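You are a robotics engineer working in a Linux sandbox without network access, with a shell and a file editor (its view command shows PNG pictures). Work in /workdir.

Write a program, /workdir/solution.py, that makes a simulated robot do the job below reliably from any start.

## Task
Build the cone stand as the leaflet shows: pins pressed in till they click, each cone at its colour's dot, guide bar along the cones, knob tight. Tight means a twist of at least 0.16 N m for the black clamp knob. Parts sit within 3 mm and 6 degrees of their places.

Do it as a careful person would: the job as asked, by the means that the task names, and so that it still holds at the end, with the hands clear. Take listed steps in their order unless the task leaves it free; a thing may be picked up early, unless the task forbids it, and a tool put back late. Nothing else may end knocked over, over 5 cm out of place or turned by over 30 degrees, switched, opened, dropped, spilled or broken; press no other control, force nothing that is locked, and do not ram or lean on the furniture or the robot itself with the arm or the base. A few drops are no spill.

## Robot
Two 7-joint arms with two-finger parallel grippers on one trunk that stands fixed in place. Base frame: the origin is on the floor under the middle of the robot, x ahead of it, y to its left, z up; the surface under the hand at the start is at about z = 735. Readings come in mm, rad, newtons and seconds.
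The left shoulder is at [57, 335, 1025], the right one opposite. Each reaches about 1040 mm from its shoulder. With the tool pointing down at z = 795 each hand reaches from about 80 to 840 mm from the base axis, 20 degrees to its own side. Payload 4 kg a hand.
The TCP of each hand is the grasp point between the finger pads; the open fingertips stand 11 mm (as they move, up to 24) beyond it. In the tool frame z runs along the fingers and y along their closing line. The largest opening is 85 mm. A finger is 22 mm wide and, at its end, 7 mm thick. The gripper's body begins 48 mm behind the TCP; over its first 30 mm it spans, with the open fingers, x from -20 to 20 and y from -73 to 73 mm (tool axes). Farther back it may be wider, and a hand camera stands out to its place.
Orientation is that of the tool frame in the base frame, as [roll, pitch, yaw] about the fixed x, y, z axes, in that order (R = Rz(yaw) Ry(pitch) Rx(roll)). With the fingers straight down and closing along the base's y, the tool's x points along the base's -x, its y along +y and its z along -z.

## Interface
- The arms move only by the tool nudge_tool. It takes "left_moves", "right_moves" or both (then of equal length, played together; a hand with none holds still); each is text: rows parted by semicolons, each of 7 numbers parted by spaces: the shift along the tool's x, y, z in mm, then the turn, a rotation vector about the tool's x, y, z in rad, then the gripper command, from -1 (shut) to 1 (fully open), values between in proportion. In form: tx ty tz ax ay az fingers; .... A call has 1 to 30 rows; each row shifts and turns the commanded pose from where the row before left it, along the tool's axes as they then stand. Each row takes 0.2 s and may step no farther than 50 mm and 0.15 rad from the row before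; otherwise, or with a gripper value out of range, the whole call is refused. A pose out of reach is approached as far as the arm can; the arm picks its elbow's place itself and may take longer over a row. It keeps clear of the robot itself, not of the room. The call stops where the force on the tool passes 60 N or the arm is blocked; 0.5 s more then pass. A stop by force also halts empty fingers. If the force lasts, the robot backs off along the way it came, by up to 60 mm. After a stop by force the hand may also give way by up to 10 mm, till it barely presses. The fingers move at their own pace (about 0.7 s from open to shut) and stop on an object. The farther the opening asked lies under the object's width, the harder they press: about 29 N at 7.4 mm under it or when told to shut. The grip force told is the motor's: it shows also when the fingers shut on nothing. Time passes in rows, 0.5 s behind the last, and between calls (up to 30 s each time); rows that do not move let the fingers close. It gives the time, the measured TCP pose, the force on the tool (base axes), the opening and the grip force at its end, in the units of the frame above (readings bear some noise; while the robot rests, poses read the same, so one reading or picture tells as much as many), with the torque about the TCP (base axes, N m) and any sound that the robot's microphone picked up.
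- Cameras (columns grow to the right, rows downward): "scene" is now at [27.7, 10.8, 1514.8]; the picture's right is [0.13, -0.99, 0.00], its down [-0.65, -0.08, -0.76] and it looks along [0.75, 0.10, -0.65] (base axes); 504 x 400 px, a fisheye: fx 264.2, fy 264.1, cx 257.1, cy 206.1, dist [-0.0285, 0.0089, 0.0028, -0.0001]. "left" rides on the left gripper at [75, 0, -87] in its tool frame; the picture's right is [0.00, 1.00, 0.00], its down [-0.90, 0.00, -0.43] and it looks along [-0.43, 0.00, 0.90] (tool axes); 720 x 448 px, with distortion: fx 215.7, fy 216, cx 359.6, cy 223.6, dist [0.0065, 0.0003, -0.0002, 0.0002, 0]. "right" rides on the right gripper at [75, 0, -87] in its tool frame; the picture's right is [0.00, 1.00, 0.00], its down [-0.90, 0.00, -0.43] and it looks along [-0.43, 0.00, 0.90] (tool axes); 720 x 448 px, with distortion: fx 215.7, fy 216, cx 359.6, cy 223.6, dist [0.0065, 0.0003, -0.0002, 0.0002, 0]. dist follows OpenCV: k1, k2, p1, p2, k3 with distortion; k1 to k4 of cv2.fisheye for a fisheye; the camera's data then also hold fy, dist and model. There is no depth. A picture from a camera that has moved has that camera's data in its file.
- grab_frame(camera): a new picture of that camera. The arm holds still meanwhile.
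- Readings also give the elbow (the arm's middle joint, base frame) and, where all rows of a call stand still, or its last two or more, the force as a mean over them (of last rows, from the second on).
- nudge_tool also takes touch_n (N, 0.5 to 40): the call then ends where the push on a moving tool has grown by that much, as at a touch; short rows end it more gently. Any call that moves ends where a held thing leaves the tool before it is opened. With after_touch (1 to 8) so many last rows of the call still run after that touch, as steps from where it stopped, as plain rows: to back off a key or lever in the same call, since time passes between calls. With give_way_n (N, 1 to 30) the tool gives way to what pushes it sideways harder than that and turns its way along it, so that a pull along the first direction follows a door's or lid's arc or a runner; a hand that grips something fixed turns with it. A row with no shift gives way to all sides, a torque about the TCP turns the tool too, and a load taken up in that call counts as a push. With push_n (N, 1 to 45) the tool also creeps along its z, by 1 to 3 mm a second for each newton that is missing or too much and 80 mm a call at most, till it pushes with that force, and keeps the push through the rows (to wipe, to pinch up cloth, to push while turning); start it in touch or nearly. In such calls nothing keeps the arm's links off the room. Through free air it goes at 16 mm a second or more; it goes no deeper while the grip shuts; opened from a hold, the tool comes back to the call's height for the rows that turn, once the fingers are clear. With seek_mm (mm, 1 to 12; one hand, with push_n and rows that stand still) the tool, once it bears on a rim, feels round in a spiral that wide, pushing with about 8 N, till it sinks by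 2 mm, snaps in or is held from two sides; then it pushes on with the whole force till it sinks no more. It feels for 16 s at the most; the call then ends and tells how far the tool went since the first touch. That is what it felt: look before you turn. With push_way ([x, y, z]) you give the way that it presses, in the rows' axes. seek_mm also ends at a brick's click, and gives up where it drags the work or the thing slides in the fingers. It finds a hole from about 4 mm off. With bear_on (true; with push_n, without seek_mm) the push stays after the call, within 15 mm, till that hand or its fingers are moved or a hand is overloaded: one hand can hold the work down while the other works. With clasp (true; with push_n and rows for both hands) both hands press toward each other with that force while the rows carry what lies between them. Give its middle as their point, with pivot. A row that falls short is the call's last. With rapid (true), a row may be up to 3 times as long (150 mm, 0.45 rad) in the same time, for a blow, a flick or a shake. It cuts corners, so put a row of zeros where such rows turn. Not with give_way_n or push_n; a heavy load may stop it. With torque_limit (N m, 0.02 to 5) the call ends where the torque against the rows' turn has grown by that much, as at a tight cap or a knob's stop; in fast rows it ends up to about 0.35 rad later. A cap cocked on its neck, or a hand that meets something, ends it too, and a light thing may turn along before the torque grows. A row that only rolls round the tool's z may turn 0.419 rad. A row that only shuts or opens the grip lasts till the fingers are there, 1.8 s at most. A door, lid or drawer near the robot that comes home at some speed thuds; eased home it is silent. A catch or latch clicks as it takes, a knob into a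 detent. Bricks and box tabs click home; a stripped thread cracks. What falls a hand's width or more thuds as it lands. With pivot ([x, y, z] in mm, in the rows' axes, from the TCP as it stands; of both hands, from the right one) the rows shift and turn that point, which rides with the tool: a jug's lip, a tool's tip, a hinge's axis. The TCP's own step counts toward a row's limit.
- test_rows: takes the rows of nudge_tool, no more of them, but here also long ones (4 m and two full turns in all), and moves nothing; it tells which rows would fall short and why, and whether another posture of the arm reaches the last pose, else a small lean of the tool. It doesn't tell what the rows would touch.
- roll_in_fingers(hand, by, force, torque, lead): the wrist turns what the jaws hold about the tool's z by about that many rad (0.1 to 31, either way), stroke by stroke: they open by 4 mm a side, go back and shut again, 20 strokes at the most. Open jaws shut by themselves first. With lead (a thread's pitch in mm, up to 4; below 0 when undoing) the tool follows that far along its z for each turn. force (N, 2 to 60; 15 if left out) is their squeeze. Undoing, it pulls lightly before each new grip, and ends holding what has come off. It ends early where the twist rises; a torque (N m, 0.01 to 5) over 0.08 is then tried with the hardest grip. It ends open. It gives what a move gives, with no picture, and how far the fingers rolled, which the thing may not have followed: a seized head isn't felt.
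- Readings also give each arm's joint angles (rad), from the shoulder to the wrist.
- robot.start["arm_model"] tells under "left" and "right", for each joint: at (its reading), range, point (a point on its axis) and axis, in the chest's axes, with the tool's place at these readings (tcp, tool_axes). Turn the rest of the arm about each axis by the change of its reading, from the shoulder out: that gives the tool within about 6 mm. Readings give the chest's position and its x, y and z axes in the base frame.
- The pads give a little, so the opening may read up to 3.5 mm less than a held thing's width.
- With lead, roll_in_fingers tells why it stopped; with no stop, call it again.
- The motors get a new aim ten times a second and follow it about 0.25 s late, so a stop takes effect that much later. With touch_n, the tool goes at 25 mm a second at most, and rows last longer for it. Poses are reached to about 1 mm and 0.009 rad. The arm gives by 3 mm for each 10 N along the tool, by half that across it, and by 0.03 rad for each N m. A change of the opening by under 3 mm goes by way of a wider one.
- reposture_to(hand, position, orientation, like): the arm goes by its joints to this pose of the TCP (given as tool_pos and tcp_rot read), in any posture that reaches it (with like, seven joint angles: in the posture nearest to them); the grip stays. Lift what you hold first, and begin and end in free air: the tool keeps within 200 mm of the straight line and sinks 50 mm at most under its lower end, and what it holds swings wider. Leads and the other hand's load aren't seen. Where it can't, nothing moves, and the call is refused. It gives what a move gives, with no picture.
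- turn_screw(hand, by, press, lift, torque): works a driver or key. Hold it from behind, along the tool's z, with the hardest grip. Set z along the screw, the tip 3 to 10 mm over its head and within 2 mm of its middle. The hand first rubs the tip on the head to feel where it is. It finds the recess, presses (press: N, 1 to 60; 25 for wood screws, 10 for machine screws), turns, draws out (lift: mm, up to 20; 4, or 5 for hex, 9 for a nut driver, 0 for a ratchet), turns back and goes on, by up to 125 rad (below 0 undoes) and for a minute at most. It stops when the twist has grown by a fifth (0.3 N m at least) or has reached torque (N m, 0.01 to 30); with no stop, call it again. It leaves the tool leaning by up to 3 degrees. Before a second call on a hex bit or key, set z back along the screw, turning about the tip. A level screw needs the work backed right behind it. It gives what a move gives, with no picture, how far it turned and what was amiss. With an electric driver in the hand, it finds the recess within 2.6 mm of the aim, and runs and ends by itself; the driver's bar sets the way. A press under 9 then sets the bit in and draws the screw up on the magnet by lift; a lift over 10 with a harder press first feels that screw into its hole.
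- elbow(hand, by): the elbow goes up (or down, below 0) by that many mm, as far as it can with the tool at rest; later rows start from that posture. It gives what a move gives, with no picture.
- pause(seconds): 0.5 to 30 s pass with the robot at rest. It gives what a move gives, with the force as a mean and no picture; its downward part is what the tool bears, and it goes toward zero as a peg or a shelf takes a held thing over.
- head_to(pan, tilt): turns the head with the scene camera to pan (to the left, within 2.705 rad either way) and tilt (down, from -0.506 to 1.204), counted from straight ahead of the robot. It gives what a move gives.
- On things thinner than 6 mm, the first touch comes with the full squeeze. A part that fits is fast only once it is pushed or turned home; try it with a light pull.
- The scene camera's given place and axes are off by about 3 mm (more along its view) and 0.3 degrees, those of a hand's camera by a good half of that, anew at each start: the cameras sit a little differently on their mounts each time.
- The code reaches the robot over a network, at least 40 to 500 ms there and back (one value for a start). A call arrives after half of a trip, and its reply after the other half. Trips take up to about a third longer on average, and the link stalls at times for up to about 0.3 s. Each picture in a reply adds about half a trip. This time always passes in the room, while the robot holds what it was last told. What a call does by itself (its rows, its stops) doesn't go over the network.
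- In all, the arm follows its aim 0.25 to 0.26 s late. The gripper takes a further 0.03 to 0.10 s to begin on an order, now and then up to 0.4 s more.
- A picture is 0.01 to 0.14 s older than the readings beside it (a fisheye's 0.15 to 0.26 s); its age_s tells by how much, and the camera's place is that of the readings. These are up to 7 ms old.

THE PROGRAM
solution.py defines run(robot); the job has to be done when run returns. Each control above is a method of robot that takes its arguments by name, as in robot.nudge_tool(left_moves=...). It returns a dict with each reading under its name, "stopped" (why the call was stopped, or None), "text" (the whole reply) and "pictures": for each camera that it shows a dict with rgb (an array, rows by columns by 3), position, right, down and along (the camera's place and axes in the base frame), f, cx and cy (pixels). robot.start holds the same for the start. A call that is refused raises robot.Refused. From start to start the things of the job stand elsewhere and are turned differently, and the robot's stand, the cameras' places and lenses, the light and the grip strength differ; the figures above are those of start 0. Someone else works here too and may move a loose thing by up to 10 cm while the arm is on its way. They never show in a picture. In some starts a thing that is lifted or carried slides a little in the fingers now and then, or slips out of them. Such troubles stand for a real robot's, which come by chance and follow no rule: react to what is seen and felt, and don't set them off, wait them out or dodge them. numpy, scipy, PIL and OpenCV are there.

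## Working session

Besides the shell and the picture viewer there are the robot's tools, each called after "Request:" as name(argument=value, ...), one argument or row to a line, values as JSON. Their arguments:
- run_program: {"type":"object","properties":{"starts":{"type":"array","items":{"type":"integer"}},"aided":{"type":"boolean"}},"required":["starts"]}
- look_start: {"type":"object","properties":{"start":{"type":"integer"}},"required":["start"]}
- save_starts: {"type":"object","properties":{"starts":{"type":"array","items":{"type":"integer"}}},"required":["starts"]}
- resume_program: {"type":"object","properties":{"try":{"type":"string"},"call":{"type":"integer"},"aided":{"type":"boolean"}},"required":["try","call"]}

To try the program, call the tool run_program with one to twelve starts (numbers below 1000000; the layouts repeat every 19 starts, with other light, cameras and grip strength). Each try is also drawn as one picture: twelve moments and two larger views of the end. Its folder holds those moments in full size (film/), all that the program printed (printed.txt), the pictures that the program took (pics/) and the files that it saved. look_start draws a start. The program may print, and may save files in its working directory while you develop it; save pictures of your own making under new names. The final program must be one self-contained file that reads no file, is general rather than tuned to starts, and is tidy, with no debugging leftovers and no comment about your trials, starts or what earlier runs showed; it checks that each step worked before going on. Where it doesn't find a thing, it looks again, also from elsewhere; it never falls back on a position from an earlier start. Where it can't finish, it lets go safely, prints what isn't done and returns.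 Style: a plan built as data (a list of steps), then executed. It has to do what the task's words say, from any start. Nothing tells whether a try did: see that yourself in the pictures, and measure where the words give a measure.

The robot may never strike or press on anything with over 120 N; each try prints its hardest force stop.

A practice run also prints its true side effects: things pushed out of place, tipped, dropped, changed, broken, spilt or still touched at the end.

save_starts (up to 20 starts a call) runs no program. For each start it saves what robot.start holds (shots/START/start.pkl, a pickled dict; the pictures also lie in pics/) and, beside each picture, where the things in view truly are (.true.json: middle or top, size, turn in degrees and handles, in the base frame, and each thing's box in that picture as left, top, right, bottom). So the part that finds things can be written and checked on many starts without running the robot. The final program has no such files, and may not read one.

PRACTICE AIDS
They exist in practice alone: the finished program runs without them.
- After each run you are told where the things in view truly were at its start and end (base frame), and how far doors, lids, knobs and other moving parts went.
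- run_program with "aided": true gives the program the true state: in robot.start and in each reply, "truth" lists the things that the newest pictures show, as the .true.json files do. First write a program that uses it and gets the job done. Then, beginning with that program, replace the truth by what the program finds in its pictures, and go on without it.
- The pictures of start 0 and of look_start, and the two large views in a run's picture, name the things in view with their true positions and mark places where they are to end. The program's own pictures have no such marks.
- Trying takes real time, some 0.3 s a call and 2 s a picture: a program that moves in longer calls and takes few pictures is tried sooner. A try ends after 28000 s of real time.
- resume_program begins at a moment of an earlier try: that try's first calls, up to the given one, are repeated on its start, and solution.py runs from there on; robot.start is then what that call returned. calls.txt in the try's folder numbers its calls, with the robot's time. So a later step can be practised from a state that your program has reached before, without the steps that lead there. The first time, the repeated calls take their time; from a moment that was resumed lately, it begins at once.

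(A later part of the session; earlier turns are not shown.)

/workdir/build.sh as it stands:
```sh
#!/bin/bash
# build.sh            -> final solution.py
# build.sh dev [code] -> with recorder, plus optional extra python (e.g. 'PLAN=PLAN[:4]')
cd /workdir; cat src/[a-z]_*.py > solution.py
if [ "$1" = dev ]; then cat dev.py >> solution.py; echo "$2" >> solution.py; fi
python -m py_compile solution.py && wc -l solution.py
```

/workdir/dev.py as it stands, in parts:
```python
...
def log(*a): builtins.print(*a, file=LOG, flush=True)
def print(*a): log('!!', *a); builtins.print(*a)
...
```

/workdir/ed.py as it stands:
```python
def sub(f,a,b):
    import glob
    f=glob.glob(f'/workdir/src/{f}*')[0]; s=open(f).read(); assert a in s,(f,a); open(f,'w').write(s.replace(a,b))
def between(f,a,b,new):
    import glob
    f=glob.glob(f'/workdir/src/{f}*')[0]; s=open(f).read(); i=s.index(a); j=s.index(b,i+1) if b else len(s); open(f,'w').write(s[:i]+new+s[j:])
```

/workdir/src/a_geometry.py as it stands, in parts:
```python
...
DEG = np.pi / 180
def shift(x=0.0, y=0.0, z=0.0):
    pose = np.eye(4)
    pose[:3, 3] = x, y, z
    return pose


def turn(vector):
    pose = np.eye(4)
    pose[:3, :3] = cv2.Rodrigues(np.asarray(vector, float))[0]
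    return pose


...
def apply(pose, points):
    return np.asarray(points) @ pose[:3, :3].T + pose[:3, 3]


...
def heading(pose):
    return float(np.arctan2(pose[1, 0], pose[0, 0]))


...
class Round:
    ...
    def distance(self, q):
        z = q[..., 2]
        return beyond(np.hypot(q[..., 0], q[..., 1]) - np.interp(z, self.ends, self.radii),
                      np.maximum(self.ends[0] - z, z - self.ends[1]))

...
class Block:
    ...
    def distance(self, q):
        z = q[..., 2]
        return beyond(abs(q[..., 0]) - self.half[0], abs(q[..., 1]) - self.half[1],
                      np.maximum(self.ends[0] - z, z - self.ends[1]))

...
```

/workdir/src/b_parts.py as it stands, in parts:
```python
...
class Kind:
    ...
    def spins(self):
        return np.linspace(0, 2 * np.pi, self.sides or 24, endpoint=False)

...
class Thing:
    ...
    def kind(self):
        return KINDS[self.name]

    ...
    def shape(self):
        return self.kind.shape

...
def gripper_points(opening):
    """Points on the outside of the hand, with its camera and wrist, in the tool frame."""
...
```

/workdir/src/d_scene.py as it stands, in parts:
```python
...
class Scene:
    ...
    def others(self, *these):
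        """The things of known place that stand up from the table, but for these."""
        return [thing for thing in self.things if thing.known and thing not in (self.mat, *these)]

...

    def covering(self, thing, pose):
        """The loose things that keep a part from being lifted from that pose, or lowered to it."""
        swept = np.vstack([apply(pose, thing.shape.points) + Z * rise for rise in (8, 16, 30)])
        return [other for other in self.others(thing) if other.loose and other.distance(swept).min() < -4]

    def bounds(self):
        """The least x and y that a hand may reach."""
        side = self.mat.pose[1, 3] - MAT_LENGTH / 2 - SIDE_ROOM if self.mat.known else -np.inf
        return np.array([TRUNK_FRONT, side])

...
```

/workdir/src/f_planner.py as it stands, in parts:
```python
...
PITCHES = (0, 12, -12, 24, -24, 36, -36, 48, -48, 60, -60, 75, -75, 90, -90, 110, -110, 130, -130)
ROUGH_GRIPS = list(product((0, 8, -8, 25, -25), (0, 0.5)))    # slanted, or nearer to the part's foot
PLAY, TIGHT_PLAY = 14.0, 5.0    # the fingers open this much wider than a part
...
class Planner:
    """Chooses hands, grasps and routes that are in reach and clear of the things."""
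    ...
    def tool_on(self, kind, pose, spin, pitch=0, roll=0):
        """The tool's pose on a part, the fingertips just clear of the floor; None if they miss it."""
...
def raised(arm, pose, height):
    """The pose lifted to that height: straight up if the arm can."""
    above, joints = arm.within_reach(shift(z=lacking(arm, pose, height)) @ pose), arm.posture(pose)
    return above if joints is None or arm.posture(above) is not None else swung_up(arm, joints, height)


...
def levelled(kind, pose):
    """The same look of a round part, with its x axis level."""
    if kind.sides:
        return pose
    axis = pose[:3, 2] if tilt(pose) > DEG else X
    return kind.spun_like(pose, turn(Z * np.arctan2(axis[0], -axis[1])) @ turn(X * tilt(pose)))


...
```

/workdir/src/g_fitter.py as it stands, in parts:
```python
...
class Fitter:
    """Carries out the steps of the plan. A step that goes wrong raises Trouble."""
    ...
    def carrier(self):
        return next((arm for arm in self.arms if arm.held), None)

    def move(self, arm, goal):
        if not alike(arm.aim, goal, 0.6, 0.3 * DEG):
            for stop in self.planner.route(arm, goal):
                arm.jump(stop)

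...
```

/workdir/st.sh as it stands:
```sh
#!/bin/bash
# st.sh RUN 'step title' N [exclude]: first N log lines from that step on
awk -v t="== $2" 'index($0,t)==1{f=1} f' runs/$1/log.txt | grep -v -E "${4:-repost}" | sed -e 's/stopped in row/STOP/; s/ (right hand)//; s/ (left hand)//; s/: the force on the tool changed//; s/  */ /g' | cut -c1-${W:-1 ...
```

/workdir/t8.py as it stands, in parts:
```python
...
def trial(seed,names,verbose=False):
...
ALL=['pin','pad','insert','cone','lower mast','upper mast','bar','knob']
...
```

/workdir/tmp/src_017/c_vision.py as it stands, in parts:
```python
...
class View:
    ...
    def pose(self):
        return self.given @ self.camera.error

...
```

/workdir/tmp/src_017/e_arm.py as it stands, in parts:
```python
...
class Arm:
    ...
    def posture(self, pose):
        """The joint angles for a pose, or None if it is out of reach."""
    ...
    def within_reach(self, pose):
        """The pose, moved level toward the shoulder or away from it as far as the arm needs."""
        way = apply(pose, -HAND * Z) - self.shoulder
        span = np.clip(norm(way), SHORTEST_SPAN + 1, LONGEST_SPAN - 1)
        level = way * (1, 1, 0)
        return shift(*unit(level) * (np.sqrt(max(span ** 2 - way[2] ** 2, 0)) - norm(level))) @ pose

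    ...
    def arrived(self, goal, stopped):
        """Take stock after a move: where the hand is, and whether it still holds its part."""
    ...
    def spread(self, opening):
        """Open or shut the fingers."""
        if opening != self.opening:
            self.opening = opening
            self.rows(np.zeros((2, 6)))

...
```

```bash
cd /workdir && python - <<'E'
import glob,re
for d in sorted(glob.glob('runs/01[3-7]*')):
    try: L=open(d+'/log.txt').read().split('\n')
    except: continue
    for i,l in enumerate(L):
        if 'slipped out' in l or 'slid to its end' in l:
            j=max(k for k in range(i) if 'rows2 [0. 0. 0.] g0' in L[k])
            pos=lambda s:re.search(r'@\[([^\]]*)\]',s)[1].split()
            name=re.search(r': the (.*) (slipped|has slid)',l)[1]
            f=next((x for x in L[i:] if f'find {name} True' in x),'')
            print(d[5:],name,[(L[k].split()[1],*[round(float(x)) for x in pos(L[k])]) for k in range(j,i-1) if '@' in L[k]],re.sub(' +',' ',f)[len(name)+11:len(name)+45])
E
cat tmp/b7a.txt tmp/b7b.txt | cut -c1-200 | tail -9
```

```text
013_start45 red cone [('+7.3', 599, -479, 770), ('+3.3', 599, -482, 834), ('+1.4', 600, -481, 899), ('+2.6', 670, -142, 908)]  [ 737.1 -200.2 759.4] t94.0 ERR [
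014_start51 red cone [('+8.2', 492, -377, 802), ('+3.4', 491, -377, 858)] 
014_start62 pin [('+1.6', 260, 157, 814), ('+2.8', 260, 158, 869), ('+1.7', 260, 158, 930), ('+1.9', 375, 78, 943)]  [397.7 65.7 747. ] t90.0 0.52
014_start62 pad [('+5.2', 371, -235, 762), ('+2.1', 370, -236, 794), ('+2.0', 370, -235, 886), ('+2.2', 397, -208, 889)]  [ 373.7 -230.8 747. ] t0.0 ERR [-
014_start62 pad [('+5.8', 408, -310, 763), ('+2.2', 410, -310, 794), ('+2.0', 409, -310, 887), ('+2.5', 488, -16, 888)]  [ 465.5 -220.7 747. ] t0.0 ERR [-
014_start62 insert [('+6.6', 229, -47, 767), ('+3.2', 230, -48, 820)]  [229.9 -50.2 758. ] t0.0 ERR [-0.
015_start59 insert [('+4.5', 504, -560, 761), ('+2.9', 504, -559, 814), ('+2.3', 504, -559, 891)]  [ 502. -567.6 752. ] t0.0 ERR [ 1
015_start63 green cone [('+6.5', 626, 389, 806), ('+3.4', 626, 389, 866)]  [621.8 388.5 787.5] t11.2 ERR [ 0
015_start67 insert [('+5.2', 316, -82, 767), ('+2.9', 317, -82, 820), ('+1.8', 316, -82, 891), ('+2.4', 507, -62, 893)]  [364.7 -68.7 758. ] t0.0 ERR [ 0.
015_start72 pad [('+5.5', 684, 72, 764), ('+2.3', 685, 72, 796), ('+2.2', 684, 72, 889)]  [689.9 70.3 747. ] t0.0 ERR [-0.1
016_start59 red cone [('+7.8', 574, -396, 808), ('+3.4', 574, -396, 866)]  [ 570. -395.4 789. ] t0.0 ERR [ 1
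016_start60 green cone [('+7.4', 655, 477, 802), ('+3.9', 655, 477, 873)] 
016_start64 blue cone [('+6.8', 653, 348, 807), ('+3.6', 652, 348, 872)]  [723. 369.7 759.4] t94.0 ERR [ 0.
016_start74 lower mast [('+1.7', 324, -236, 849), ('+3.2', 324, -236, 902)]  [ 271.9 -226. 763.9] t111.6 h73.6
016_start74 bar [('+5.8', 401, 56, 767), ('+2.1', 400, 57, 799), ('+2.5', 400, 55, 992)]  [400.1 56.3 747. ] t0.0 h89.9 ERR
016_start75 insert [('+6.1', 496, 399, 768), ('+3.6', 496, 399, 820)]  [498.3 398.1 758. ] t0.0 ERR [-0.
017_start50 pin [('+1.7', 410, 12, 815), ('+2.9', 411, 12, 869), ('+1.4', 410, 12, 930), ('+1.9', 590, -115, 930), ('+1.5', 591, -115, 846)]  [ 557.4 -125. 767. ] t90.0 0.45
017_start70 insert [('+4.7', 511, 561, 768), ('+2.8', 510, 561, 820), ('+1.4', 510, 561, 891), ('+2.3', 504, 310, 892)]  [521.4 492.3 758. ] t0.0 ERR [-0.
015_start63 6 121 mat [421.1  38.1 738. ] -> [417.2  39.  738. ] 0.63 1s
015_start65 8 131 mat [467.1  37.7 738. ] -> [467.1  40.4 738. ] 0.64 1s
015_start67 10 204 mat [465.4 -12.3 738. ] -> [463.5 -13.9 738. ] 0.61 2s
017_start69 12 195 mat [513.2 -58.1 738. ] -> [516.1 -60.6 738. ] 0.67 2s | MISS pad
017_start90 14 168 mat [467.3 -64.3 738. ] -> [465.7 -61.5 738. ] 0.73 1s | insert [-112.3 -233.1    3.2] t80/0 0.58 | knob [-0.6 -1.8 -2.3] t45/45 0.59
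015_start66 9 149 mat [516.1 -59.5 738. ] -> [517.5 -60.1 738. ] 0.59 1s
016_start68 11 153 mat [419.7  22.  738. ] -> [422.6  22.4 738. ] 0.63 1s | leaflet [7.  0.6 0. ] t30/30 0.61
017_start70 13 148 mat [415.2 137.7 738. ] -> [417.2 139.2 738. ] 0.63 1s | knob [1.6 0.8 3.9] t36/31 0.69
015_start72 15 157 mat [516.3 -61.4 738. ] -> [516.8 -60.  738. ] 0.65 1s
```

```bash
cd /workdir && pkill -f "python - " ; python - <<'E'
from ed import *
sub('f_','ROUGH_GRIPS = list(product((0, 8, -8, 25, -25), (0, 0.5)))','ROUGH_GRIPS = list(product((0, 8, -8, 20, -20), (0, 0.5, 0.75)))')
between('d_','    def covering(','    def bounds(','''    def covering(self, thing, pose):
        """The loose things that keep a part from being lifted from that pose, or lowered to it."""
        swept = np.vstack([apply(pose, thing.shape.points) + Z * rise for rise in (8, 16, 30)])
        room = -4 if pose is thing.pose else 1
        return [other for other in self.others(thing) if other.loose and other.distance(swept).min() < room]

''')
E
cat > tmp/c1.py <<'E'
A=sys.argv[1:] if 0 else None
E
cat > tmp/c1.py <<'E'
import sys; seeds=sys.argv[1:]; sys.argv=['-']
exec(open('t8.py').read())
for s in seeds: trial(int(s),ALL)
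E
(python - 0 1 16 43 < tmp/c1.py > tmp/c1.txt 2>&1 &); python - 31 39 < tmp/c1.py; cat tmp/c1.txt
```

```text
31 015_start67 knob target [-10.  27.  29.] t0 TROUBLE no knob can be reached [64s]
39 017_start75 lower mast source [-355.  192.    9.] t90 59s 22 [8s]
0 016_start73 upper mast target [-47.  53.  25.] t114 bar15s TROUBLE no upper mast can be reached [11s]
1 015_start65 lower mast source [ 338. -164.    9.] t90 47s 14 [10s]
16 015_start67 lower mast target [-20.  20.  29.] t90 bar0s TROUBLE no lower mast can be reached [11s]
43 015_start66 upper mast target [19. -4. 27.] t90 52s nodelivery 14 [11s]
```

```bash
cd /workdir && cat > tmp/c2.py <<'E'
import sys; seeds=sys.argv[1:]; sys.argv=['-']
exec(open('t8.py').read())
from collections import Counter
for s in seeds:
    trial(int(s),ALL); P=F.planner; sc=F.scene; t=T
    print('base',sc.base.middle,heading(sc.base.pose)/DEG,'ends',apply(inv(sc.base.pose)@t.pose,[0*Z,t.shape.height*Z]),'leaflet',sc.leaflet.pose[:3,3])
    rows=[]
    for pitch,spin,(roll,lower) in product(PITCHES,t.kind.spins(),ROUGH_GRIPS):
        tool=P.tool_on(t.kind,levelled(t.kind,t.pose)@shift(z=-lower*t.kind.hold),spin,pitch,roll)
        if tool is None: continue
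        hand=apply(tool,gripper_points(round(t.kind.width+5))); g={o.name:min(o.distance(hand+Z*r).min() for r in (0,15,30)) for o in sc.others(t) if o.name not in('base','pad')}
        n=min(g,key=g.get); rows.append((round(g[n],1),n,pitch,round(spin/DEG),roll,lower,[a.posture(tool) is not None for a in F.arms],(tool[:3,2]*10).round().tolist(),(tool[:3,0]*10).round().tolist()))
    rows.sort(reverse=True)
    for r in rows[:4]+[r for r in rows if any(r[6])][:5]: print(r)
E
(python - 0 16 < tmp/c2.py > tmp/c1.txt 2>&1 &); python - 31 < tmp/c2.py; cat tmp/c1.txt
```

```text
31 015_start67 knob target [-10.  27.  29.] t0 TROUBLE no knob can be reached [58s]
base [538. -12. 751.] -89.77888235944063 ends [[-10.   27.2  20. ]
 [-10.   27.2  38. ]] leaflet [712.7   8.8 739. ]
(np.float64(-0.1), 'leaflet', -90, 90, 0, 0.5, [False, False], [-10.0, 0.0, 0.0], [-0.0, 0.0, -10.0])
(np.float64(-0.1), 'leaflet', -90, 90, 0, 0, [False, False], [-10.0, 0.0, 0.0], [-0.0, 0.0, -10.0])
(np.float64(-0.2), 'green cone', -24, 75, -8, 0, [False, False], [-4.0, -0.0, -9.0], [9.0, -2.0, -4.0])
(np.float64(-0.3), 'leaflet', 48, 285, -20, 0, [False, False], [-8.0, 1.0, -6.0], [-6.0, -2.0, 7.0])
(np.float64(-1.3), 'green cone', -24, 90, 8, 0, [True, False], [-4.0, 1.0, -9.0], [9.0, -0.0, -4.0])
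(np.float64(-1.4), 'red cone', -24, 75, 0, 0, [True, False], [-4.0, 1.0, -9.0], [9.0, -2.0, -4.0])
(np.float64(-2.5), 'green cone', -24, 90, 0, 0, [True, False], [-4.0, 0.0, -9.0], [9.0, -0.0, -4.0])
(np.float64(-3.4), 'lower mast', -24, 60, -8, 0, [True, False], [-4.0, 1.0, -9.0], [8.0, -5.0, -4.0])
(np.float64(-3.6), 'green cone', -12, 75, -8, 0, [True, True], [-2.0, -1.0, -10.0], [9.0, -3.0, -2.0])
0 016_start73 upper mast target [-47.  53.  25.] t114 bar15s TROUBLE no upper mast can be reached [10s]
base [590.2 -60.6 751. ] -90.10169400304454 ends [[-20.5   9.8  47.9]
 [-74.3  96.8   2.3]] leaflet [764.2  -8.8 739. ]
(np.float64(19.1), 'green cone', -90, 270, -20, 0, [False, False], [-5.0, 1.0, -9.0], [-8.0, -5.0, 4.0])
(np.float64(18.2), 'green cone', -90, 270, -8, 0, [False, False], [-4.0, -1.0, -9.0], [-8.0, -5.0, 4.0])
(np.float64(17.6), 'green cone', 110, 90, 20, 0, [True, False], [-2.0, 3.0, -9.0], [8.0, 5.0, -1.0])
(np.float64(17.6), 'green cone', -90, 270, 0, 0, [False, False], [-3.0, -2.0, -9.0], [-8.0, -5.0, 4.0])
(np.float64(17.6), 'green cone', 110, 90, 20, 0, [True, False], [-2.0, 3.0, -9.0], [8.0, 5.0, -1.0])
(np.float64(-0.9), 'leaflet', 75, 90, -20, 0, [False, True], [-3.0, -6.0, -7.0], [7.0, 4.0, -6.0])
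(np.float64(-3.0), 'red cone', -110, 270, -20, 0, [True, False], [-2.0, 3.0, -9.0], [-8.0, -5.0, 1.0])
(np.float64(-4.8), 'yellow cone', -75, 270, 20, 0, [False, True], [-3.0, -6.0, -7.0], [-7.0, -4.0, 6.0])
(np.float64(-5.0), 'green cone', 130, 90, 20, 0, [True, False], [0.0, 4.0, -9.0], [8.0, 5.0, 3.0])
16 015_start67 lower mast target [-20.  20.  29.] t90 bar0s TROUBLE no lower mast can be reached [12s]
base [538.5 -12.2 751. ] -89.85633457751761 ends [[ 22.6 -13.2  29. ]
 [-62.5  53.2  29. ]] leaflet [712.7   8.8 739. ]
(np.float64(-5.5), 'green cone', 0, 270, -20, 0, [False, False], [-8.0, -5.0, -0.0], [-0.0, -0.0, 10.0])
(np.float64(-5.5), 'green cone', 0, 90, 20, 0, [False, False], [-8.0, -5.0, 0.0], [0.0, -0.0, -10.0])
(np.float64(-5.8), 'green cone', 60, 90, 20, 0, [False, False], [-6.0, -2.0, -8.0], [5.0, 7.0, -5.0])
(np.float64(-5.8), 'green cone', -60, 270, -20, 0, [False, False], [-6.0, -2.0, -8.0], [-5.0, -7.0, 5.0])
(np.float64(-6.9), 'green cone', 48, 90, 8, 0, [False, True], [-5.0, -4.0, -7.0], [5.0, 6.0, -7.0])
(np.float64(-6.9), 'green cone', -48, 270, -8, 0, [False, True], [-5.0, -4.0, -7.0], [-5.0, -6.0, 7.0])
(np.float64(-7.1), 'green cone', 24, 90, 0, 0, [False, True], [-6.0, -7.0, -4.0], [2.0, 3.0, -9.0])
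(np.float64(-7.1), 'green cone', -24, 270, 0, 0, [False, True], [-6.0, -7.0, -4.0], [-2.0, -3.0, 9.0])
(np.float64(-7.4), 'green cone', 60, 90, 8, 0, [False, True], [-4.0, -3.0, -9.0], [5.0, 7.0, -5.0])
```

```bash
cd /workdir && cat >> dev.py <<'E'
def drill(names):
    """Practice of the recovery: let each of these parts go once, soon after it is lifted."""
    rng = np.random.default_rng(int(time.time() * 1000) % 100000); old = Fitter.pick; done = set()
    def pick(f, thing, goal):
        stage = old(f, thing, goal)
        if any(n in thing.name for n in names) and thing not in done and stage is None:
            done.add(thing); arm = f.carrier(); height, share = [(0, 0), (130, 0), (130, .25), (130, .6)][rng.integers(4)]
            with suppress(Trouble): f.move(arm, arm.within_reach(shift(*(goal - arm.aim)[:2, 3] * share + rng.normal(0, 3, 2)) @ raised(arm, arm.aim, height)) @ turn(rng.normal(0, .04, 3)))
            log('DRILL', thing.name, height, share); arm.spread(thing.kind.width + 12); arm.spread(0); arm.arrived(arm.aim, None)
        return stage
    Fitter.pick = pick
    _next = Planner.next_to_move
    Planner.next_to_move = lambda p, spare, goal: _next(p, [t for t in spare if t in done] or spare, goal)
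    _att = Fitter.attempt
    Fitter.attempt = lambda f, step: _att(f, step) or step.title.startswith('pin')
E
./build.sh dev "DEV['limit']=3800; drill(['pin','mast','knob']); PLAN=PLAN[:2]+PLAN[3:4]+PLAN[-6:-2]"
```

```text
1996 solution.py
```

Request:
run_program(
  starts=[20,22,24,26,31,35,38,51],
  aided=true,
)

```text
start 20: the program ran to its end; ended at 2984 s after 684 calls; force stops 0; side effects: none; picture: runs/018_start20/film.png
truly, at the start (base frame, mm): cone stand base middle [671.0, -101.0, 751.0], turned -101.0 degrees; grey felt pad middle [723.0, 381.0, 741.0], turned 11.0 degrees; white cone insert middle [387.0, -282.0, 756.0], turned -99.0 degrees; yellow overlock cone middle [745.0, -418.0, 789.0], turned -45.0 degrees; grey felt pad middle [417.0, 231.0, 747.0], turned -168.0 degrees; white cone insert middle [634.0, -331.0, 758.0], turned -75.0 degrees; green overlock cone middle [771.0, 189.0, 787.0], turned -57.0 degrees; grey felt pad middle [725.0, -619.0, 741.0], turned 14.0 degrees; white cone insert middle [414.0, 348.0, 752.0], turned 79.0 degrees; red overlock cone middle [725.0, -525.0, 789.0], turned -113.0 degrees; grey felt pad middle [483.0, -241.0, 747.0], turned -177.0 degrees; white cone insert middle [677.0, 280.0, 758.0], turned 124.0 degrees; blue overlock cone middle [624.0, 163.0, 789.0], turned -116.0 degrees; black lower mast middle [465.0, -402.0, 804.0], turned -90.0 degrees; silver upper mast middle [465.0, -348.0, 806.0], turned -90.0 degrees; thread guide bar middle [540.0, -110.0, 747.0], turned -90.0 degrees
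truly, at the end (base frame, mm): cone stand base middle [671.0, -101.0, 751.0], turned -101.0 degrees; grey felt pad middle [723.0, 381.0, 741.0], turned 11.0 degrees; white cone insert middle [576.0, 268.0, 758.0], turned -25.0 degrees; yellow overlock cone middle [745.0, -418.0, 789.0], turned -45.0 degrees; grey felt pad middle [417.0, 231.0, 747.0], turned -168.0 degrees; white cone insert middle [634.0, -331.0, 758.0], turned -75.0 degrees; green overlock cone middle [771.0, 189.0, 787.0], turned -57.0 degrees; grey felt pad middle [725.0, -619.0, 741.0], turned 14.0 degrees; white cone insert middle [414.0, 348.0, 752.0], turned 79.0 degrees; red overlock cone middle [725.0, -525.0, 789.0], turned -113.0 degrees; grey felt pad middle [483.0, -241.0, 747.0], turned -177.0 degrees; white cone insert middle [677.0, 280.0, 758.0], turned 124.0 degrees; blue overlock cone middle [624.0, 163.0, 789.0], turned -116.0 degrees; black lower mast middle [671.0, -101.0, 802.0], turned -101.0 degrees; silver upper mast middle [586.0, -207.0, 797.0], turned -87.0 degrees; thread guide bar middle [540.0, -110.0, 747.0], turned -90.0 degrees
pin at +55 mm: the pin slipped out of the right hand
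black mast into the base: the lower mast slipped out of the right hand
black mast into the base: the lower mast is not where it was
black mast into the base: the lower mast met nothing
silver mast into the black one: the upper mast slipped out of the right hand
silver mast into the black one: no upper mast is to be seen
silver mast into the black one: no upper mast is to be seen
silver mast into the black one: no upper mast is to be seen
silver mast into the black one: no upper mast is to be seen
silver mast into the black one: no upper mast is to be seen
Not done: silver mast into the black one; guide bar onto the mast; knob onto the stud
clock 2984.1 real 5734 cpu 1391 MB 423

start 22: the program ran to its end; ended at 2752 s after 736 calls; force stops 0; side effects: none; picture: runs/018_start22/film.png
truly, at the start (base frame, mm): cone stand base middle [547.0, -23.0, 751.0], turned 94.0 degrees; grey felt pad middle [535.0, 204.0, 747.0], turned -66.0 degrees; white cone insert middle [440.0, -225.0, 758.0], turned 94.0 degrees; yellow overlock cone middle [609.0, -302.0, 789.0], turned -114.0 degrees; grey felt pad middle [325.0, 299.0, 747.0], turned 163.0 degrees; white cone insert middle [302.0, 5.0, 758.0], turned 158.0 degrees; green overlock cone middle [655.0, 476.0, 783.0], turned -75.0 degrees; grey felt pad middle [466.0, -326.0, 747.0], turned -165.0 degrees; white cone insert middle [460.0, 365.0, 758.0], turned -21.0 degrees; red overlock cone middle [598.0, -448.0, 789.0], turned -32.0 degrees; grey felt pad middle [514.0, -536.0, 741.0], turned 178.0 degrees; white cone insert middle [446.0, 296.0, 758.0], turned 92.0 degrees; blue overlock cone middle [675.0, 269.0, 786.0], turned 49.0 degrees; black lower mast middle [365.0, -302.0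, 804.0], turned -90.0 degrees; silver upper mast middle [365.0, -248.0, 806.0], turned -90.0 degrees; thread guide bar middle [440.0, -10.0, 747.0], turned -90.0 degrees
truly, at the end (base frame, mm): cone stand base middle [547.0, -23.0, 751.0], turned 94.0 degrees; grey felt pad middle [535.0, 204.0, 747.0], turned -66.0 degrees; white cone insert middle [440.0, -225.0, 758.0], turned 94.0 degrees; yellow overlock cone middle [609.0, -302.0, 789.0], turned -114.0 degrees; grey felt pad middle [325.0, 299.0, 747.0], turned 163.0 degrees; white cone insert middle [302.0, 5.0, 758.0], turned 158.0 degrees; green overlock cone middle [655.0, 476.0, 783.0], turned -75.0 degrees; grey felt pad middle [466.0, -326.0, 747.0], turned -165.0 degrees; white cone insert middle [460.0, 365.0, 758.0], turned -21.0 degrees; red overlock cone middle [598.0, -448.0, 789.0], turned -32.0 degrees; grey felt pad middle [514.0, -536.0, 741.0], turned 178.0 degrees; white cone insert middle [446.0, 296.0, 758.0], turned 92.0 degrees; blue overlock cone middle [675.0, 269.0, 786.0], turned 49.0 degrees; black lower mast middle [413.0, -231.0, 795.0], turned -88.0 degrees; silver upper mast middle [365.0, -248.0, 806.0], turned -90.0 degrees; thread guide bar middle [440.0, -10.0, 747.0], turned -90.0 degrees
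pin at +55 mm: the pin slipped out of the left hand
pin at +55 mm: the bar can't be gripped as it seems to lie
pin at +55 mm: the fingers met something over the pin
pin at +55 mm: the pin is not where it was
pin at +55 mm: the fingers met something over the pin
pin at +55 mm: the fingers met something over the pin
black mast into the base: the lower mast slipped out of the right hand
black mast into the base: no lower mast is to be seen
black mast into the base: no lower mast is to be seen
black mast into the base: no lower mast is to be seen
black mast into the base: no lower mast is to be seen
black mast into the base: no lower mast is to be seen
Not done: black mast into the base; silver mast into the black one; guide bar onto the mast; knob onto the stud
clock 2751.6 real 4928 cpu 1154 MB 447

start 24: the program ran to its end; ended at 1954 s after 483 calls; force stops 0; side effects: none; picture: runs/018_start24/film.png
truly, at the start (base frame, mm): cone stand base middle [482.0, 73.0, 751.0], turned 90.0 degrees; grey felt pad middle [353.0, 397.0, 747.0], turned -13.0 degrees; white cone insert middle [229.0, -48.0, 758.0], turned -4.0 degrees; yellow overlock cone middle [482.0, -155.0, 789.0], turned -173.0 degrees; grey felt pad middle [528.0, 409.0, 747.0], turned -29.0 degrees; white cone insert middle [238.0, -103.0, 758.0], turned 116.0 degrees; green overlock cone middle [434.0, 478.0, 789.0], turned -166.0 degrees; grey felt pad middle [409.0, -310.0, 747.0], turned -8.0 degrees; white cone insert middle [389.0, 323.0, 758.0], turned 151.0 degrees; red overlock cone middle [511.0, -352.0, 789.0], turned -95.0 degrees; grey felt pad middle [370.0, -235.0, 747.0], turned -90.0 degrees; white cone insert middle [202.0, 450.0, 758.0], turned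 81.0 degrees; blue overlock cone middle [529.0, 298.0, 789.0], turned -14.0 degrees; black lower mast middle [265.0, -252.0, 804.0], turned -90.0 degrees; silver upper mast middle [265.0, -198.0, 806.0], turned -90.0 degrees; thread guide bar middle [340.0, 40.0, 747.0], turned -90.0 degrees
truly, at the end (base frame, mm): cone stand base middle [482.0, 73.0, 751.0], turned 90.0 degrees; grey felt pad middle [353.0, 397.0, 747.0], turned -13.0 degrees; white cone insert middle [229.0, -48.0, 758.0], turned -4.0 degrees; yellow overlock cone middle [469.0, -162.0, 789.0], turned 169.0 degrees; grey felt pad middle [528.0, 409.0, 747.0], turned -29.0 degrees; white cone insert middle [238.0, -103.0, 758.0], turned 116.0 degrees; green overlock cone middle [434.0, 478.0, 789.0], turned -166.0 degrees; grey felt pad middle [409.0, -310.0, 747.0], turned -8.0 degrees; white cone insert middle [389.0, 323.0, 758.0], turned 151.0 degrees; red overlock cone middle [511.0, -352.0, 789.0], turned -95.0 degrees; grey felt pad middle [370.0, -235.0, 747.0], turned -90.0 degrees; white cone insert middle [202.0, 450.0, 758.0], turned 81.0 degrees; blue overlock cone middle [529.0, 298.0, 789.0], turned -14.0 degrees; black lower mast middle [395.0, -54.0, 795.0], turned -96.0 degrees; silver upper mast middle [265.0, -198.0, 806.0], turned -90.0 degrees; thread guide bar middle [340.0, 40.0, 747.0], turned -90.0 degrees
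pin at +55 mm: the pin slipped out of the right hand
pin at +55 mm: the fingers didn't get hold of the pin
pin at +55 mm: the pin is not where it was
pin at +55 mm: no pin can be reached
pin at +55 mm: no pin can be reached
pin at +55 mm: no pin can be reached
black mast into the base: the lower mast slipped out of the right hand
black mast into the base: the lower mast is not where it was
black mast into the base: the yellow cone slipped out of the left hand
black mast into the base: no lower mast is to be seen
black mast into the base: no lower mast is to be seen
black mast into the base: no lower mast is to be seen
Not done: black mast into the base; silver mast into the black one; guide bar onto the mast; knob onto the stud
clock 1953.8 real 4356 cpu 936 MB 436

start 26: the program ran to its end; ended at 2132 s after 633 calls; force stops 0; side effects: none; picture: runs/018_start26/film.png
truly, at the start (base frame, mm): cone stand base middle [540.0, 40.0, 751.0], turned -90.0 degrees; grey felt pad middle [517.0, 315.0, 747.0], turned -88.0 degrees; white cone insert middle [287.0, 23.0, 756.0], turned 77.0 degrees; yellow overlock cone middle [575.0, -282.0, 789.0], turned -75.0 degrees; grey felt pad middle [368.0, 332.0, 747.0], turned 51.0 degrees; white cone insert middle [287.0, -270.0, 756.0], turned 97.0 degrees; green overlock cone middle [511.0, 473.0, 789.0], turned -26.0 degrees; grey felt pad middle [675.0, -211.0, 744.0], turned 91.0 degrees; white cone insert middle [641.0, 89.0, 758.0], turned 89.0 degrees; red overlock cone middle [600.0, -474.0, 759.0], turned -3.0 degrees; grey felt pad middle [344.0, -88.0, 747.0], turned 30.0 degrees; white cone insert middle [521.0, 388.0, 758.0], turned -114.0 degrees; blue overlock cone middle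 [653.0, 348.0, 789.0], turned -147.0 degrees; black lower mast middle [365.0, -252.0, 804.0], turned -90.0 degrees; silver upper mast middle [365.0, -198.0, 806.0], turned -90.0 degrees; thread guide bar middle [440.0, 40.0, 747.0], turned -90.0 degrees
truly, at the end (base frame, mm): cone stand base middle [540.0, 40.0, 751.0], turned -90.0 degrees; grey felt pad middle [517.0, 315.0, 747.0], turned -88.0 degrees; white cone insert middle [287.0, 23.0, 756.0], turned 77.0 degrees; yellow overlock cone middle [575.0, -282.0, 789.0], turned -75.0 degrees; grey felt pad middle [368.0, 332.0, 747.0], turned 51.0 degrees; white cone insert middle [287.0, -270.0, 756.0], turned 97.0 degrees; green overlock cone middle [511.0, 473.0, 789.0], turned -26.0 degrees; grey felt pad middle [675.0, -211.0, 744.0], turned 91.0 degrees; white cone insert middle [641.0, 89.0, 758.0], turned 89.0 degrees; red overlock cone middle [600.0, -474.0, 759.0], turned -3.0 degrees; grey felt pad middle [344.0, -88.0, 747.0], turned 30.0 degrees; white cone insert middle [521.0, 388.0, 758.0], turned -114.0 degrees; blue overlock cone middle [653.0, 348.0, 789.0], turned -147.0 degrees; black lower mast middle [540.0, 40.0, 802.0], turned -90.0 degrees; silver upper mast middle [540.0, 40.0, 899.0], turned 89.0 degrees; thread guide bar middle [540.0, 40.0, 937.0], turned -90.0 degrees
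pin at +55 mm: the pin slipped out of the right hand
pin at +55 mm: the pin slipped out of the right hand
pin at +55 mm: the pin has moved
pin at +55 mm: the fingers didn't get hold of the pin
pin at +55 mm: the pin is not where it was
pin at +55 mm: the pin has moved
black mast into the base: the lower mast slipped out of the right hand
silver mast into the black one: the upper mast slipped out of the left hand
knob onto the stud: the knob is not where it was
knob onto the stud: the knob slipped out of the right hand
knob onto the stud: the right hand has no free way
knob onto the stud: the knob can't be put there as it is held
knob onto the stud: the robot refused a move: it found no way there; nothing moved
The cone stand is built.
clock 2132.3 real 4073 cpu 902 MB 401

start 31: the program ran to its end; ended at 3126 s after 877 calls; force stops 0; side effects: none; picture: runs/018_start31/film.png
truly, at the start (base frame, mm): cone stand base middle [590.0, -60.0, 751.0], turned -90.0 degrees; grey felt pad middle [403.0, 268.0, 747.0], turned -19.0 degrees; white cone insert middle [677.0, -89.0, 758.0], turned 158.0 degrees; yellow overlock cone middle [726.0, -389.0, 786.0], turned -125.0 degrees; grey felt pad middle [684.0, 154.0, 747.0], turned -9.0 degrees; white cone insert middle [389.0, -203.0, 758.0], turned 107.0 degrees; green overlock cone middle [642.0, 333.0, 789.0], turned -178.0 degrees; grey felt pad middle [500.0, -591.0, 741.0], turned -82.0 degrees; white cone insert middle [569.0, 391.0, 756.0], turned -147.0 degrees; red overlock cone middle [517.0, -564.0, 770.0], turned -2.0 degrees; grey felt pad middle [552.0, -336.0, 747.0], turned -126.0 degrees; white cone insert middle [371.0, 349.0, 758.0], turned 160.0 degrees; blue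 overlock cone middle [574.0, 212.0, 789.0], turned -102.0 degrees; black lower mast middle [415.0, -352.0, 804.0], turned -90.0 degrees; silver upper mast middle [415.0, -298.0, 806.0], turned -90.0 degrees; thread guide bar middle [490.0, -60.0, 747.0], turned -90.0 degrees
truly, at the end (base frame, mm): cone stand base middle [590.0, -60.0, 751.0], turned -90.0 degrees; grey felt pad middle [403.0, 268.0, 747.0], turned -19.0 degrees; white cone insert middle [677.0, -89.0, 758.0], turned 158.0 degrees; yellow overlock cone middle [726.0, -389.0, 786.0], turned -125.0 degrees; grey felt pad middle [684.0, 154.0, 747.0], turned -9.0 degrees; white cone insert middle [389.0, -203.0, 758.0], turned 107.0 degrees; green overlock cone middle [642.0, 333.0, 789.0], turned -178.0 degrees; grey felt pad middle [500.0, -591.0, 741.0], turned -82.0 degrees; white cone insert middle [569.0, 391.0, 756.0], turned -147.0 degrees; red overlock cone middle [517.0, -564.0, 770.0], turned -2.0 degrees; grey felt pad middle [552.0, -336.0, 747.0], turned -126.0 degrees; white cone insert middle [371.0, 349.0, 758.0], turned 160.0 degrees; blue overlock cone middle [574.0, 212.0, 789.0], turned -102.0 degrees; black lower mast middle [590.0, -60.0, 802.0], turned 180.0 degrees; silver upper mast middle [458.0, -233.0, 797.0], turned -90.0 degrees; thread guide bar middle [489.0, -58.0, 747.0], turned -91.0 degrees
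pin at +55 mm: the pin slipped out of the right hand
pin at +55 mm: the pin is not where it was
pin at +55 mm: the pin didn't click
pin at +55 mm: the pin didn't click
black mast into the base: the lower mast slipped out of the right hand
black mast into the base: the lower mast slipped out of the right hand
silver mast into the black one: the upper mast slipped out of the right hand
silver mast into the black one: no upper mast is to be seen
silver mast into the black one: no upper mast is to be seen
silver mast into the black one: no upper mast is to be seen
silver mast into the black one: no upper mast is to be seen
silver mast into the black one: no upper mast is to be seen
Not done: silver mast into the black one; guide bar onto the mast; knob onto the stud
clock 3125.5 real 6157 cpu 1569 MB 436

start 35: the program ran to its end; ended at 2720 s after 637 calls; force stops 0; side effects: none; picture: runs/018_start35/film.png
truly, at the start (base frame, mm): cone stand base middle [590.0, -60.0, 751.0], turned -90.0 degrees; grey felt pad middle [404.0, 206.0, 747.0], turned 91.0 degrees; white cone insert middle [687.0, 20.0, 758.0], turned -153.0 degrees; yellow overlock cone middle [604.0, -347.0, 789.0], turned 85.0 degrees; grey felt pad middle [560.0, 362.0, 747.0], turned -123.0 degrees; white cone insert middle [692.0, -229.0, 758.0], turned -65.0 degrees; green overlock cone middle [657.0, 332.0, 789.0], turned -89.0 degrees; grey felt pad middle [382.0, -520.0, 744.0], turned -86.0 degrees; white cone insert middle [690.0, 130.0, 758.0], turned 149.0 degrees; red overlock cone middle [599.0, -573.0, 760.0], turned 159.0 degrees; grey felt pad middle [694.0, -476.0, 747.0], turned -114.0 degrees; white cone insert middle [628.0, 240.0, 758.0],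 turned -109.0 degrees; blue overlock cone middle [534.0, 183.0, 789.0], turned -165.0 degrees; black lower mast middle [415.0, -352.0, 804.0], turned -90.0 degrees; silver upper mast middle [415.0, -298.0, 806.0], turned -90.0 degrees; thread guide bar middle [513.0, -77.0, 747.0], turned 88.0 degrees
truly, at the end (base frame, mm): cone stand base middle [590.0, -60.0, 751.0], turned -90.0 degrees; grey felt pad middle [404.0, 206.0, 747.0], turned 91.0 degrees; white cone insert middle [687.0, 20.0, 758.0], turned -153.0 degrees; yellow overlock cone middle [604.0, -347.0, 789.0], turned 85.0 degrees; grey felt pad middle [560.0, 362.0, 747.0], turned -123.0 degrees; white cone insert middle [692.0, -229.0, 758.0], turned -65.0 degrees; green overlock cone middle [657.0, 332.0, 789.0], turned -89.0 degrees; grey felt pad middle [382.0, -520.0, 744.0], turned -86.0 degrees; white cone insert middle [690.0, 130.0, 758.0], turned 149.0 degrees; red overlock cone middle [599.0, -573.0, 760.0], turned 159.0 degrees; grey felt pad middle [694.0, -476.0, 747.0], turned -114.0 degrees; white cone insert middle [628.0, 240.0, 758.0], turned -109.0 degrees; blue overlock cone middle [534.0, 183.0, 789.0], turned -165.0 degrees; black lower mast middle [526.0, -179.0, 795.0], turned -88.0 degrees; silver upper mast middle [415.0, -298.0, 806.0], turned -90.0 degrees; thread guide bar middle [513.0, -77.0, 747.0], turned 88.0 degrees
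pin at +55 mm: the pin slipped out of the right hand
black mast into the base: the lower mast slipped out of the right hand
black mast into the base: the lower mast is not where it was
black mast into the base: no lower mast is to be seen
black mast into the base: no lower mast is to be seen
black mast into the base: no lower mast is to be seen
black mast into the base: no lower mast is to be seen
Not done: black mast into the base; silver mast into the black one; guide bar onto the mast; knob onto the stud
clock 2719.9 real 5269 cpu 1249 MB 445

start 38: the program ran to its end; ended at 469 s after 181 calls; force stops 0; side effects: none; picture: runs/018_start38/film.png
truly, at the start (base frame, mm): cone stand base middle [640.0, -110.0, 751.0], turned -90.0 degrees; grey felt pad middle [480.0, 254.0, 747.0], turned -54.0 degrees; white cone insert middle [487.0, -194.0, 758.0], turned 6.0 degrees; yellow overlock cone middle [648.0, -354.0, 789.0], turned 112.0 degrees; grey felt pad middle [568.0, 384.0, 741.0], turned -3.0 degrees; white cone insert middle [412.0, -247.0, 758.0], turned -132.0 degrees; green overlock cone middle [769.0, 266.0, 787.0], turned 123.0 degrees; grey felt pad middle [486.0, -263.0, 747.0], turned -153.0 degrees; white cone insert middle [584.0, 186.0, 758.0], turned -156.0 degrees; red overlock cone middle [698.0, -479.0, 789.0], turned -37.0 degrees; grey felt pad middle [564.0, -602.0, 741.0], turned 140.0 degrees; white cone insert middle [754.0, 347.0, 755.0], turned 31.0 degrees; blue overlock cone middle [721.0, 134.0, 789.0], turned 80.0 degrees; black lower mast middle [465.0, -402.0, 804.0], turned -90.0 degrees; silver upper mast middle [465.0, -348.0, 806.0], turned -90.0 degrees; thread guide bar middle [561.0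, -91.0, 747.0], turned -91.0 degrees
truly, at the end (base frame, mm): cone stand base middle [640.0, -110.0, 751.0], turned -90.0 degrees; grey felt pad middle [480.0, 254.0, 747.0], turned -54.0 degrees; white cone insert middle [487.0, -194.0, 758.0], turned 6.0 degrees; yellow overlock cone middle [648.0, -354.0, 789.0], turned 112.0 degrees; grey felt pad middle [568.0, 384.0, 741.0], turned -3.0 degrees; white cone insert middle [412.0, -247.0, 758.0], turned -132.0 degrees; green overlock cone middle [769.0, 266.0, 787.0], turned 123.0 degrees; grey felt pad middle [486.0, -263.0, 747.0], turned -153.0 degrees; white cone insert middle [584.0, 186.0, 758.0], turned -156.0 degrees; red overlock cone middle [698.0, -479.0, 789.0], turned -37.0 degrees; grey felt pad middle [564.0, -602.0, 741.0], turned 140.0 degrees; white cone insert middle [754.0, 347.0, 755.0], turned 31.0 degrees; blue overlock cone middle [721.0, 134.0, 789.0], turned 80.0 degrees; black lower mast middle [636.0, 270.0, 750.0], turned 135.0 degrees; silver upper mast middle [465.0, -348.0, 806.0], turned -90.0 degrees; thread guide bar middle [561.0, -91.0, 747.0], turned -91.0 degrees
pin at +55 mm: the pin slipped out of the right hand
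black mast into the base: the lower mast slipped out of the right hand
black mast into the base: the lower mast is not where it was
black mast into the base: the right hand has no free way
black mast into the base: the robot refused a move: it found no way there; nothing moved
black mast into the base: the robot refused a move: it found no way there; nothing moved
black mast into the base: the robot refused a move: it found no way there; nothing moved
Not done: black mast into the base; silver mast into the black one; guide bar onto the mast; knob onto the stud
clock 468.9 real 1193 cpu 230 MB 286

start 51: the program ran to its end; ended at 2345 s after 625 calls; force stops 0; side effects: none; picture: runs/018_start51/film.png
truly, at the start (base frame, mm): cone stand base middle [490.0, 140.0, 751.0], turned -90.0 degrees; grey felt pad middle [617.0, 527.0, 745.0], turned -139.0 degrees; white cone insert middle [434.0, -180.0, 758.0], turned -2.0 degrees; yellow overlock cone middle [537.0, -176.0, 789.0], turned -143.0 degrees; grey felt pad middle [480.0, 383.0, 747.0], turned -66.0 degrees; white cone insert middle [411.0, -86.0, 758.0], turned -65.0 degrees; green overlock cone middle [409.0, 542.0, 789.0], turned 47.0 degrees; grey felt pad middle [315.0, -289.0, 747.0], turned 86.0 degrees; white cone insert middle [511.0, 561.0, 758.0], turned 34.0 degrees; red overlock cone middle [492.0, -376.0, 783.0], turned 148.0 degrees; grey felt pad middle [587.0, 95.0, 747.0], turned 103.0 degrees; white cone insert middle [290.0, 597.0, 755.0], turned -15.0 degrees; blue overlock cone middle [583.0, 421.0, 789.0], turned -52.0 degrees; black lower mast middle [315.0, -152.0, 804.0], turned -90.0 degrees; silver upper mast middle [315.0, -98.0, 806.0],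 turned -90.0 degrees; thread guide bar middle [390.0, 140.0, 747.0], turned -90.0 degrees
truly, at the end (base frame, mm): cone stand base middle [490.0, 140.0, 751.0], turned -90.0 degrees; grey felt pad middle [617.0, 527.0, 745.0], turned -139.0 degrees; white cone insert middle [434.0, -180.0, 758.0], turned -2.0 degrees; yellow overlock cone middle [537.0, -176.0, 789.0], turned -143.0 degrees; grey felt pad middle [480.0, 383.0, 747.0], turned -66.0 degrees; white cone insert middle [411.0, -86.0, 758.0], turned -65.0 degrees; green overlock cone middle [409.0, 542.0, 789.0], turned 47.0 degrees; grey felt pad middle [315.0, -289.0, 747.0], turned 86.0 degrees; white cone insert middle [511.0, 561.0, 758.0], turned 34.0 degrees; red overlock cone middle [492.0, -376.0, 783.0], turned 148.0 degrees; grey felt pad middle [587.0, 95.0, 747.0], turned 103.0 degrees; white cone insert middle [290.0, 597.0, 755.0], turned -15.0 degrees; blue overlock cone middle [583.0, 421.0, 789.0], turned -52.0 degrees; black lower mast middle [490.0, 140.0, 802.0], turned 0.0 degrees; silver upper mast middle [285.0, 39.0, 748.0], turned 46.0 degrees; thread guide bar middle [393.0, 140.0, 747.0], turned -89.0 degrees
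pin at +55 mm: the pin slipped out of the right hand
black mast into the base: the lower mast slipped out of the right hand
silver mast into the black one: the upper mast slipped out of the left hand
silver mast into the black one: no upper mast is to be seen
silver mast into the black one: no upper mast is to be seen
silver mast into the black one: no upper mast is to be seen
silver mast into the black one: the upper mast didn't go in
silver mast into the black one: the upper mast didn't go in
Not done: silver mast into the black one; guide bar onto the mast; knob onto the stud
clock 2344.5 real 4825 cpu 1138 MB 415
```

```bash
cd /workdir; for s in 22 24; do echo "#### $s"; W=150 ./st.sh 018_start$s 'pin at' 400 'repost|look (l|r)|confirm_base' | awk '/^== black/{exit} /DRILL/{f=1} f' | uniq | grep -v "g85\|rows2 .* g[1-9]"; done
```

```text
#### 22
DRILL pin 0 0
 47 +1.4 l rows2 [0. 0. 0.] g0 @[361.4 8.2 869. ] F[ 0.4 0.7 -0.2] w0.0/26.7 
 48 +1.8 l rows5 [0. 0. 0.] g0 @[361.4 8.2 869. ] F[-0.7 0. 0.6] w0.0/26.8 
!! pin at +55 mm: the pin slipped out of the left hand
 find pin False [359.7 8.7 839.9] t3.6 0.00
 find pin True [425.1 67.9 747. ] t90.0 0.50
 first_move pin [425.1 67.9 747. ] inf
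 first_move bar [440.3 -9.9 747. ] 0.2 right z[ 0. -0. -10.] x[ 0. 10. -0.] stage [ 376.9 -392.4 741. ] [0. 0. 1.]
 find pin False [425.1 67.9 747. ] t90.0 0.00
 confirm bar True [440.6 -10. 747. ] t0.0 h89.9 ERR [0.6 0. 0. ] t0 h-90.0 0.85
 first_move bar [440.6 -10. 747. ] inf
!! pin at +55 mm: the bar can't be gripped as it seems to lie
 find pin False [425.1 67.9 747. ] t90.0 0.00
 find pin True [425.1 68.2 747. ] t90.0 0.54
 first_move pin [425.1 68.2 747. ] 20.2 right z[-0.1 -2.6 -9.7] x[ 0.3 9.7 -2.6]
 confirm pin True [425.2 68. 747. ] t90.0 0.39
 first_move pin [425.2 68. 747. ] 10.9 left z[ 0.1 6.7 -7.4] x[-0.1 -7.4 -6.7]
 confirm pin True [424.9 68.4 747. ] t90.0 0.49
 first_move pin [424.9 68.4 747. ] 24.1 right z[ 0. -2.6 -9.7] x[-0.1 9.7 -2.6]
 confirm pin True [425. 68.5 747. ] t90.0 0.43
 first_move pin [425. 68.5 747. ] 11.0 left z[ 0.1 6.7 -7.4] x[-0.1 -7.4 -6.7]
 confirm pin True [424.8 65.5 747. ] t90.0 0.50
 147 +10.2 l rows10 [26.8 0. 29.7] g26 touch_n=4.5 @[425. 44.2 778.1] F[-0.7 1.1 1.2] w25.6/0.1 STOP 10
!! pin at +55 mm: the fingers met something over the pin
 148 +2.2 l rows7 [-19.4 0.3 -22.9] g26 touch_n=8.0 @[424.5 43. 808.7] F[-0.3 -1.1 0.6] w25.6/0.0 
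 first_move pin [424.8 65.5 747. ] 24.7 left z[ 0.1 -2.6 -9.7] x[-0.3 9.7 -2.6]
 confirm pin False [424.8 65.5 747. ] t90.0 0.30
!! pin at +55 mm: the pin is not where it was
 find pin False [424.8 65.5 747. ] t90.0 0.00
 find pin True [423.7 65.2 747. ] t90.0 0.44
 first_move pin [423.7 65.2 747. ] 27.6 left z[-1.2 -0.1 -9.9] x[ 1. -9.9 0. ] stage [593.2 327.7 747. ] [-1. 0. 0.]
 confirm pin True [423.4 65.6 747. ] t90.0 0.43
 first_move pin [423.4 65.6 747. ] 27.6 left z[-1.2 -0.1 -9.9] x[ 0.4 -10. 0. ] stage [593.2 327.7 747. ] [-1. 0. 0.]
 186 +2.7 l rows10 [ 0. 0. 40.] g26 touch_n=4.5 @[426.4 82.5 778.7] F[-0.2 0.7 0. ] w26.3/0.1 STOP 9 
!! pin at +55 mm: the fingers met something over the pin
 187 +2.0 l rows6 [ -0.2 -0.2 -29.9] g26 touch_n=8.0 @[429.5 82. 808.7] F[-0.1 0.4 0. ] w26.3/0.0 
 first_move pin [423.4 65.6 747. ] 27.9 right z[-1.2 -0.1 -9.9] x[ 0.4 -10. 0. ] stage [ 442.7 -118.6 747. ] [-0.7 0.7 0. ]
 confirm pin True [423.5 65.8 746.9] t90.0 0.44
 first_move pin [423.5 65.8 746.9] 27.9 right z[-1.2 -0. -9.9] x[ 0.4 -10. 0. ] stage [ 442.7 -118.6 747. ] [-0.7 0.7 0. ]
 197 +2.8 r rows10 [ 0. 0. 39.9] g26 touch_n=4.5 @[427. 82.2 778.6] F[ 0.7 -0.2 0.5] w25.5/0.1 STOP 10: the force on the tool change
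!! pin at +55 mm: the fingers met something over the pin
 198 +2.0 r rows6 [ -0.7 0.1 -29.9] g26 touch_n=8.0 @[432. 83.2 808.8] F[ 0.1 0.2 -0.9] w25.5/0.1 
#### 24
DRILL pin 130 0
 51 +1.5 r rows2 [0. 0. 0.] g0 @[264. 109.7 929.9] F[-1. 0.7 -1.2] w0.1/21.8 
 52 +1.6 r rows5 [0. 0. 0.] g0 @[264. 109.7 929.9] F[0.3 0.2 0.1] w0.1/22.0 
!! pin at +55 mm: the pin slipped out of the right hand
 find pin True [178. 74.2 747. ] t90.0 0.58
 first_move pin [178. 74.2 747. ] 31.2 left z[-1.1 -0.4 -9.9] x[ 3.3 -9.4 -0. ] stage [ 424.9 -166.7 747. ] [-0.7 0.7 0. ]
 confirm pin True [177.5 74. 744.7] t95.7 0.76
 first_move pin [177.5 74. 744.7] 46.7 left z[-0.5 -1.2 -9.9] x[ 3.4 -9.3 1. ] stage [ 424.9 -166.7 747. ] [-0.7 0.7 0. ]
 73 +2.9 l rows11 [-4.4 0. 43.7] g26 touch_n=4.5 @[187.1 54.7 769.3] F[-0.5 -0.5 -1. ] w26.0/0.1 
 confirm pin True [177.4 73.9 744.8] t95.3 0.73
 75 +5.6 l rows2 [0. 0. 0.] g0 @[187. 54.6 771.1] F[-0.2 -0.1 6.1] w0.0/17.0 
!! pin at +55 mm: the fingers didn't get hold of the pin
 77 +2.6 l rows9 [ 4.4 0. -43.7] g26 touch_n=8.0 @[190.8 53.6 811.6] F[-0.9 0.4 0.3] w25.9/0.1 
 first_move pin [177.4 73.9 744.8] 47.1 right z[-0.5 -1.2 -9.9] x[ 3.4 -9.4 0.9] stage [ 424.9 -166.7 747. ] [-0.7 0.7 0. ]
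 find pin False [177.4 73.9 744.8] t95.3 0.00
!! pin at +55 mm: the pin is not where it was
 find pin True [168.8 203.3 741. ] t90.0 0.60
 first_move pin [168.8 203.3 741. ] inf
!! pin at +55 mm: no pin can be reached
 first_move pin [168.8 203.3 741. ] inf
!! pin at +55 mm: no pin can be reached
 first_move pin [168.8 203.3 741. ] inf
!! pin at +55 mm: no pin can be reached
```

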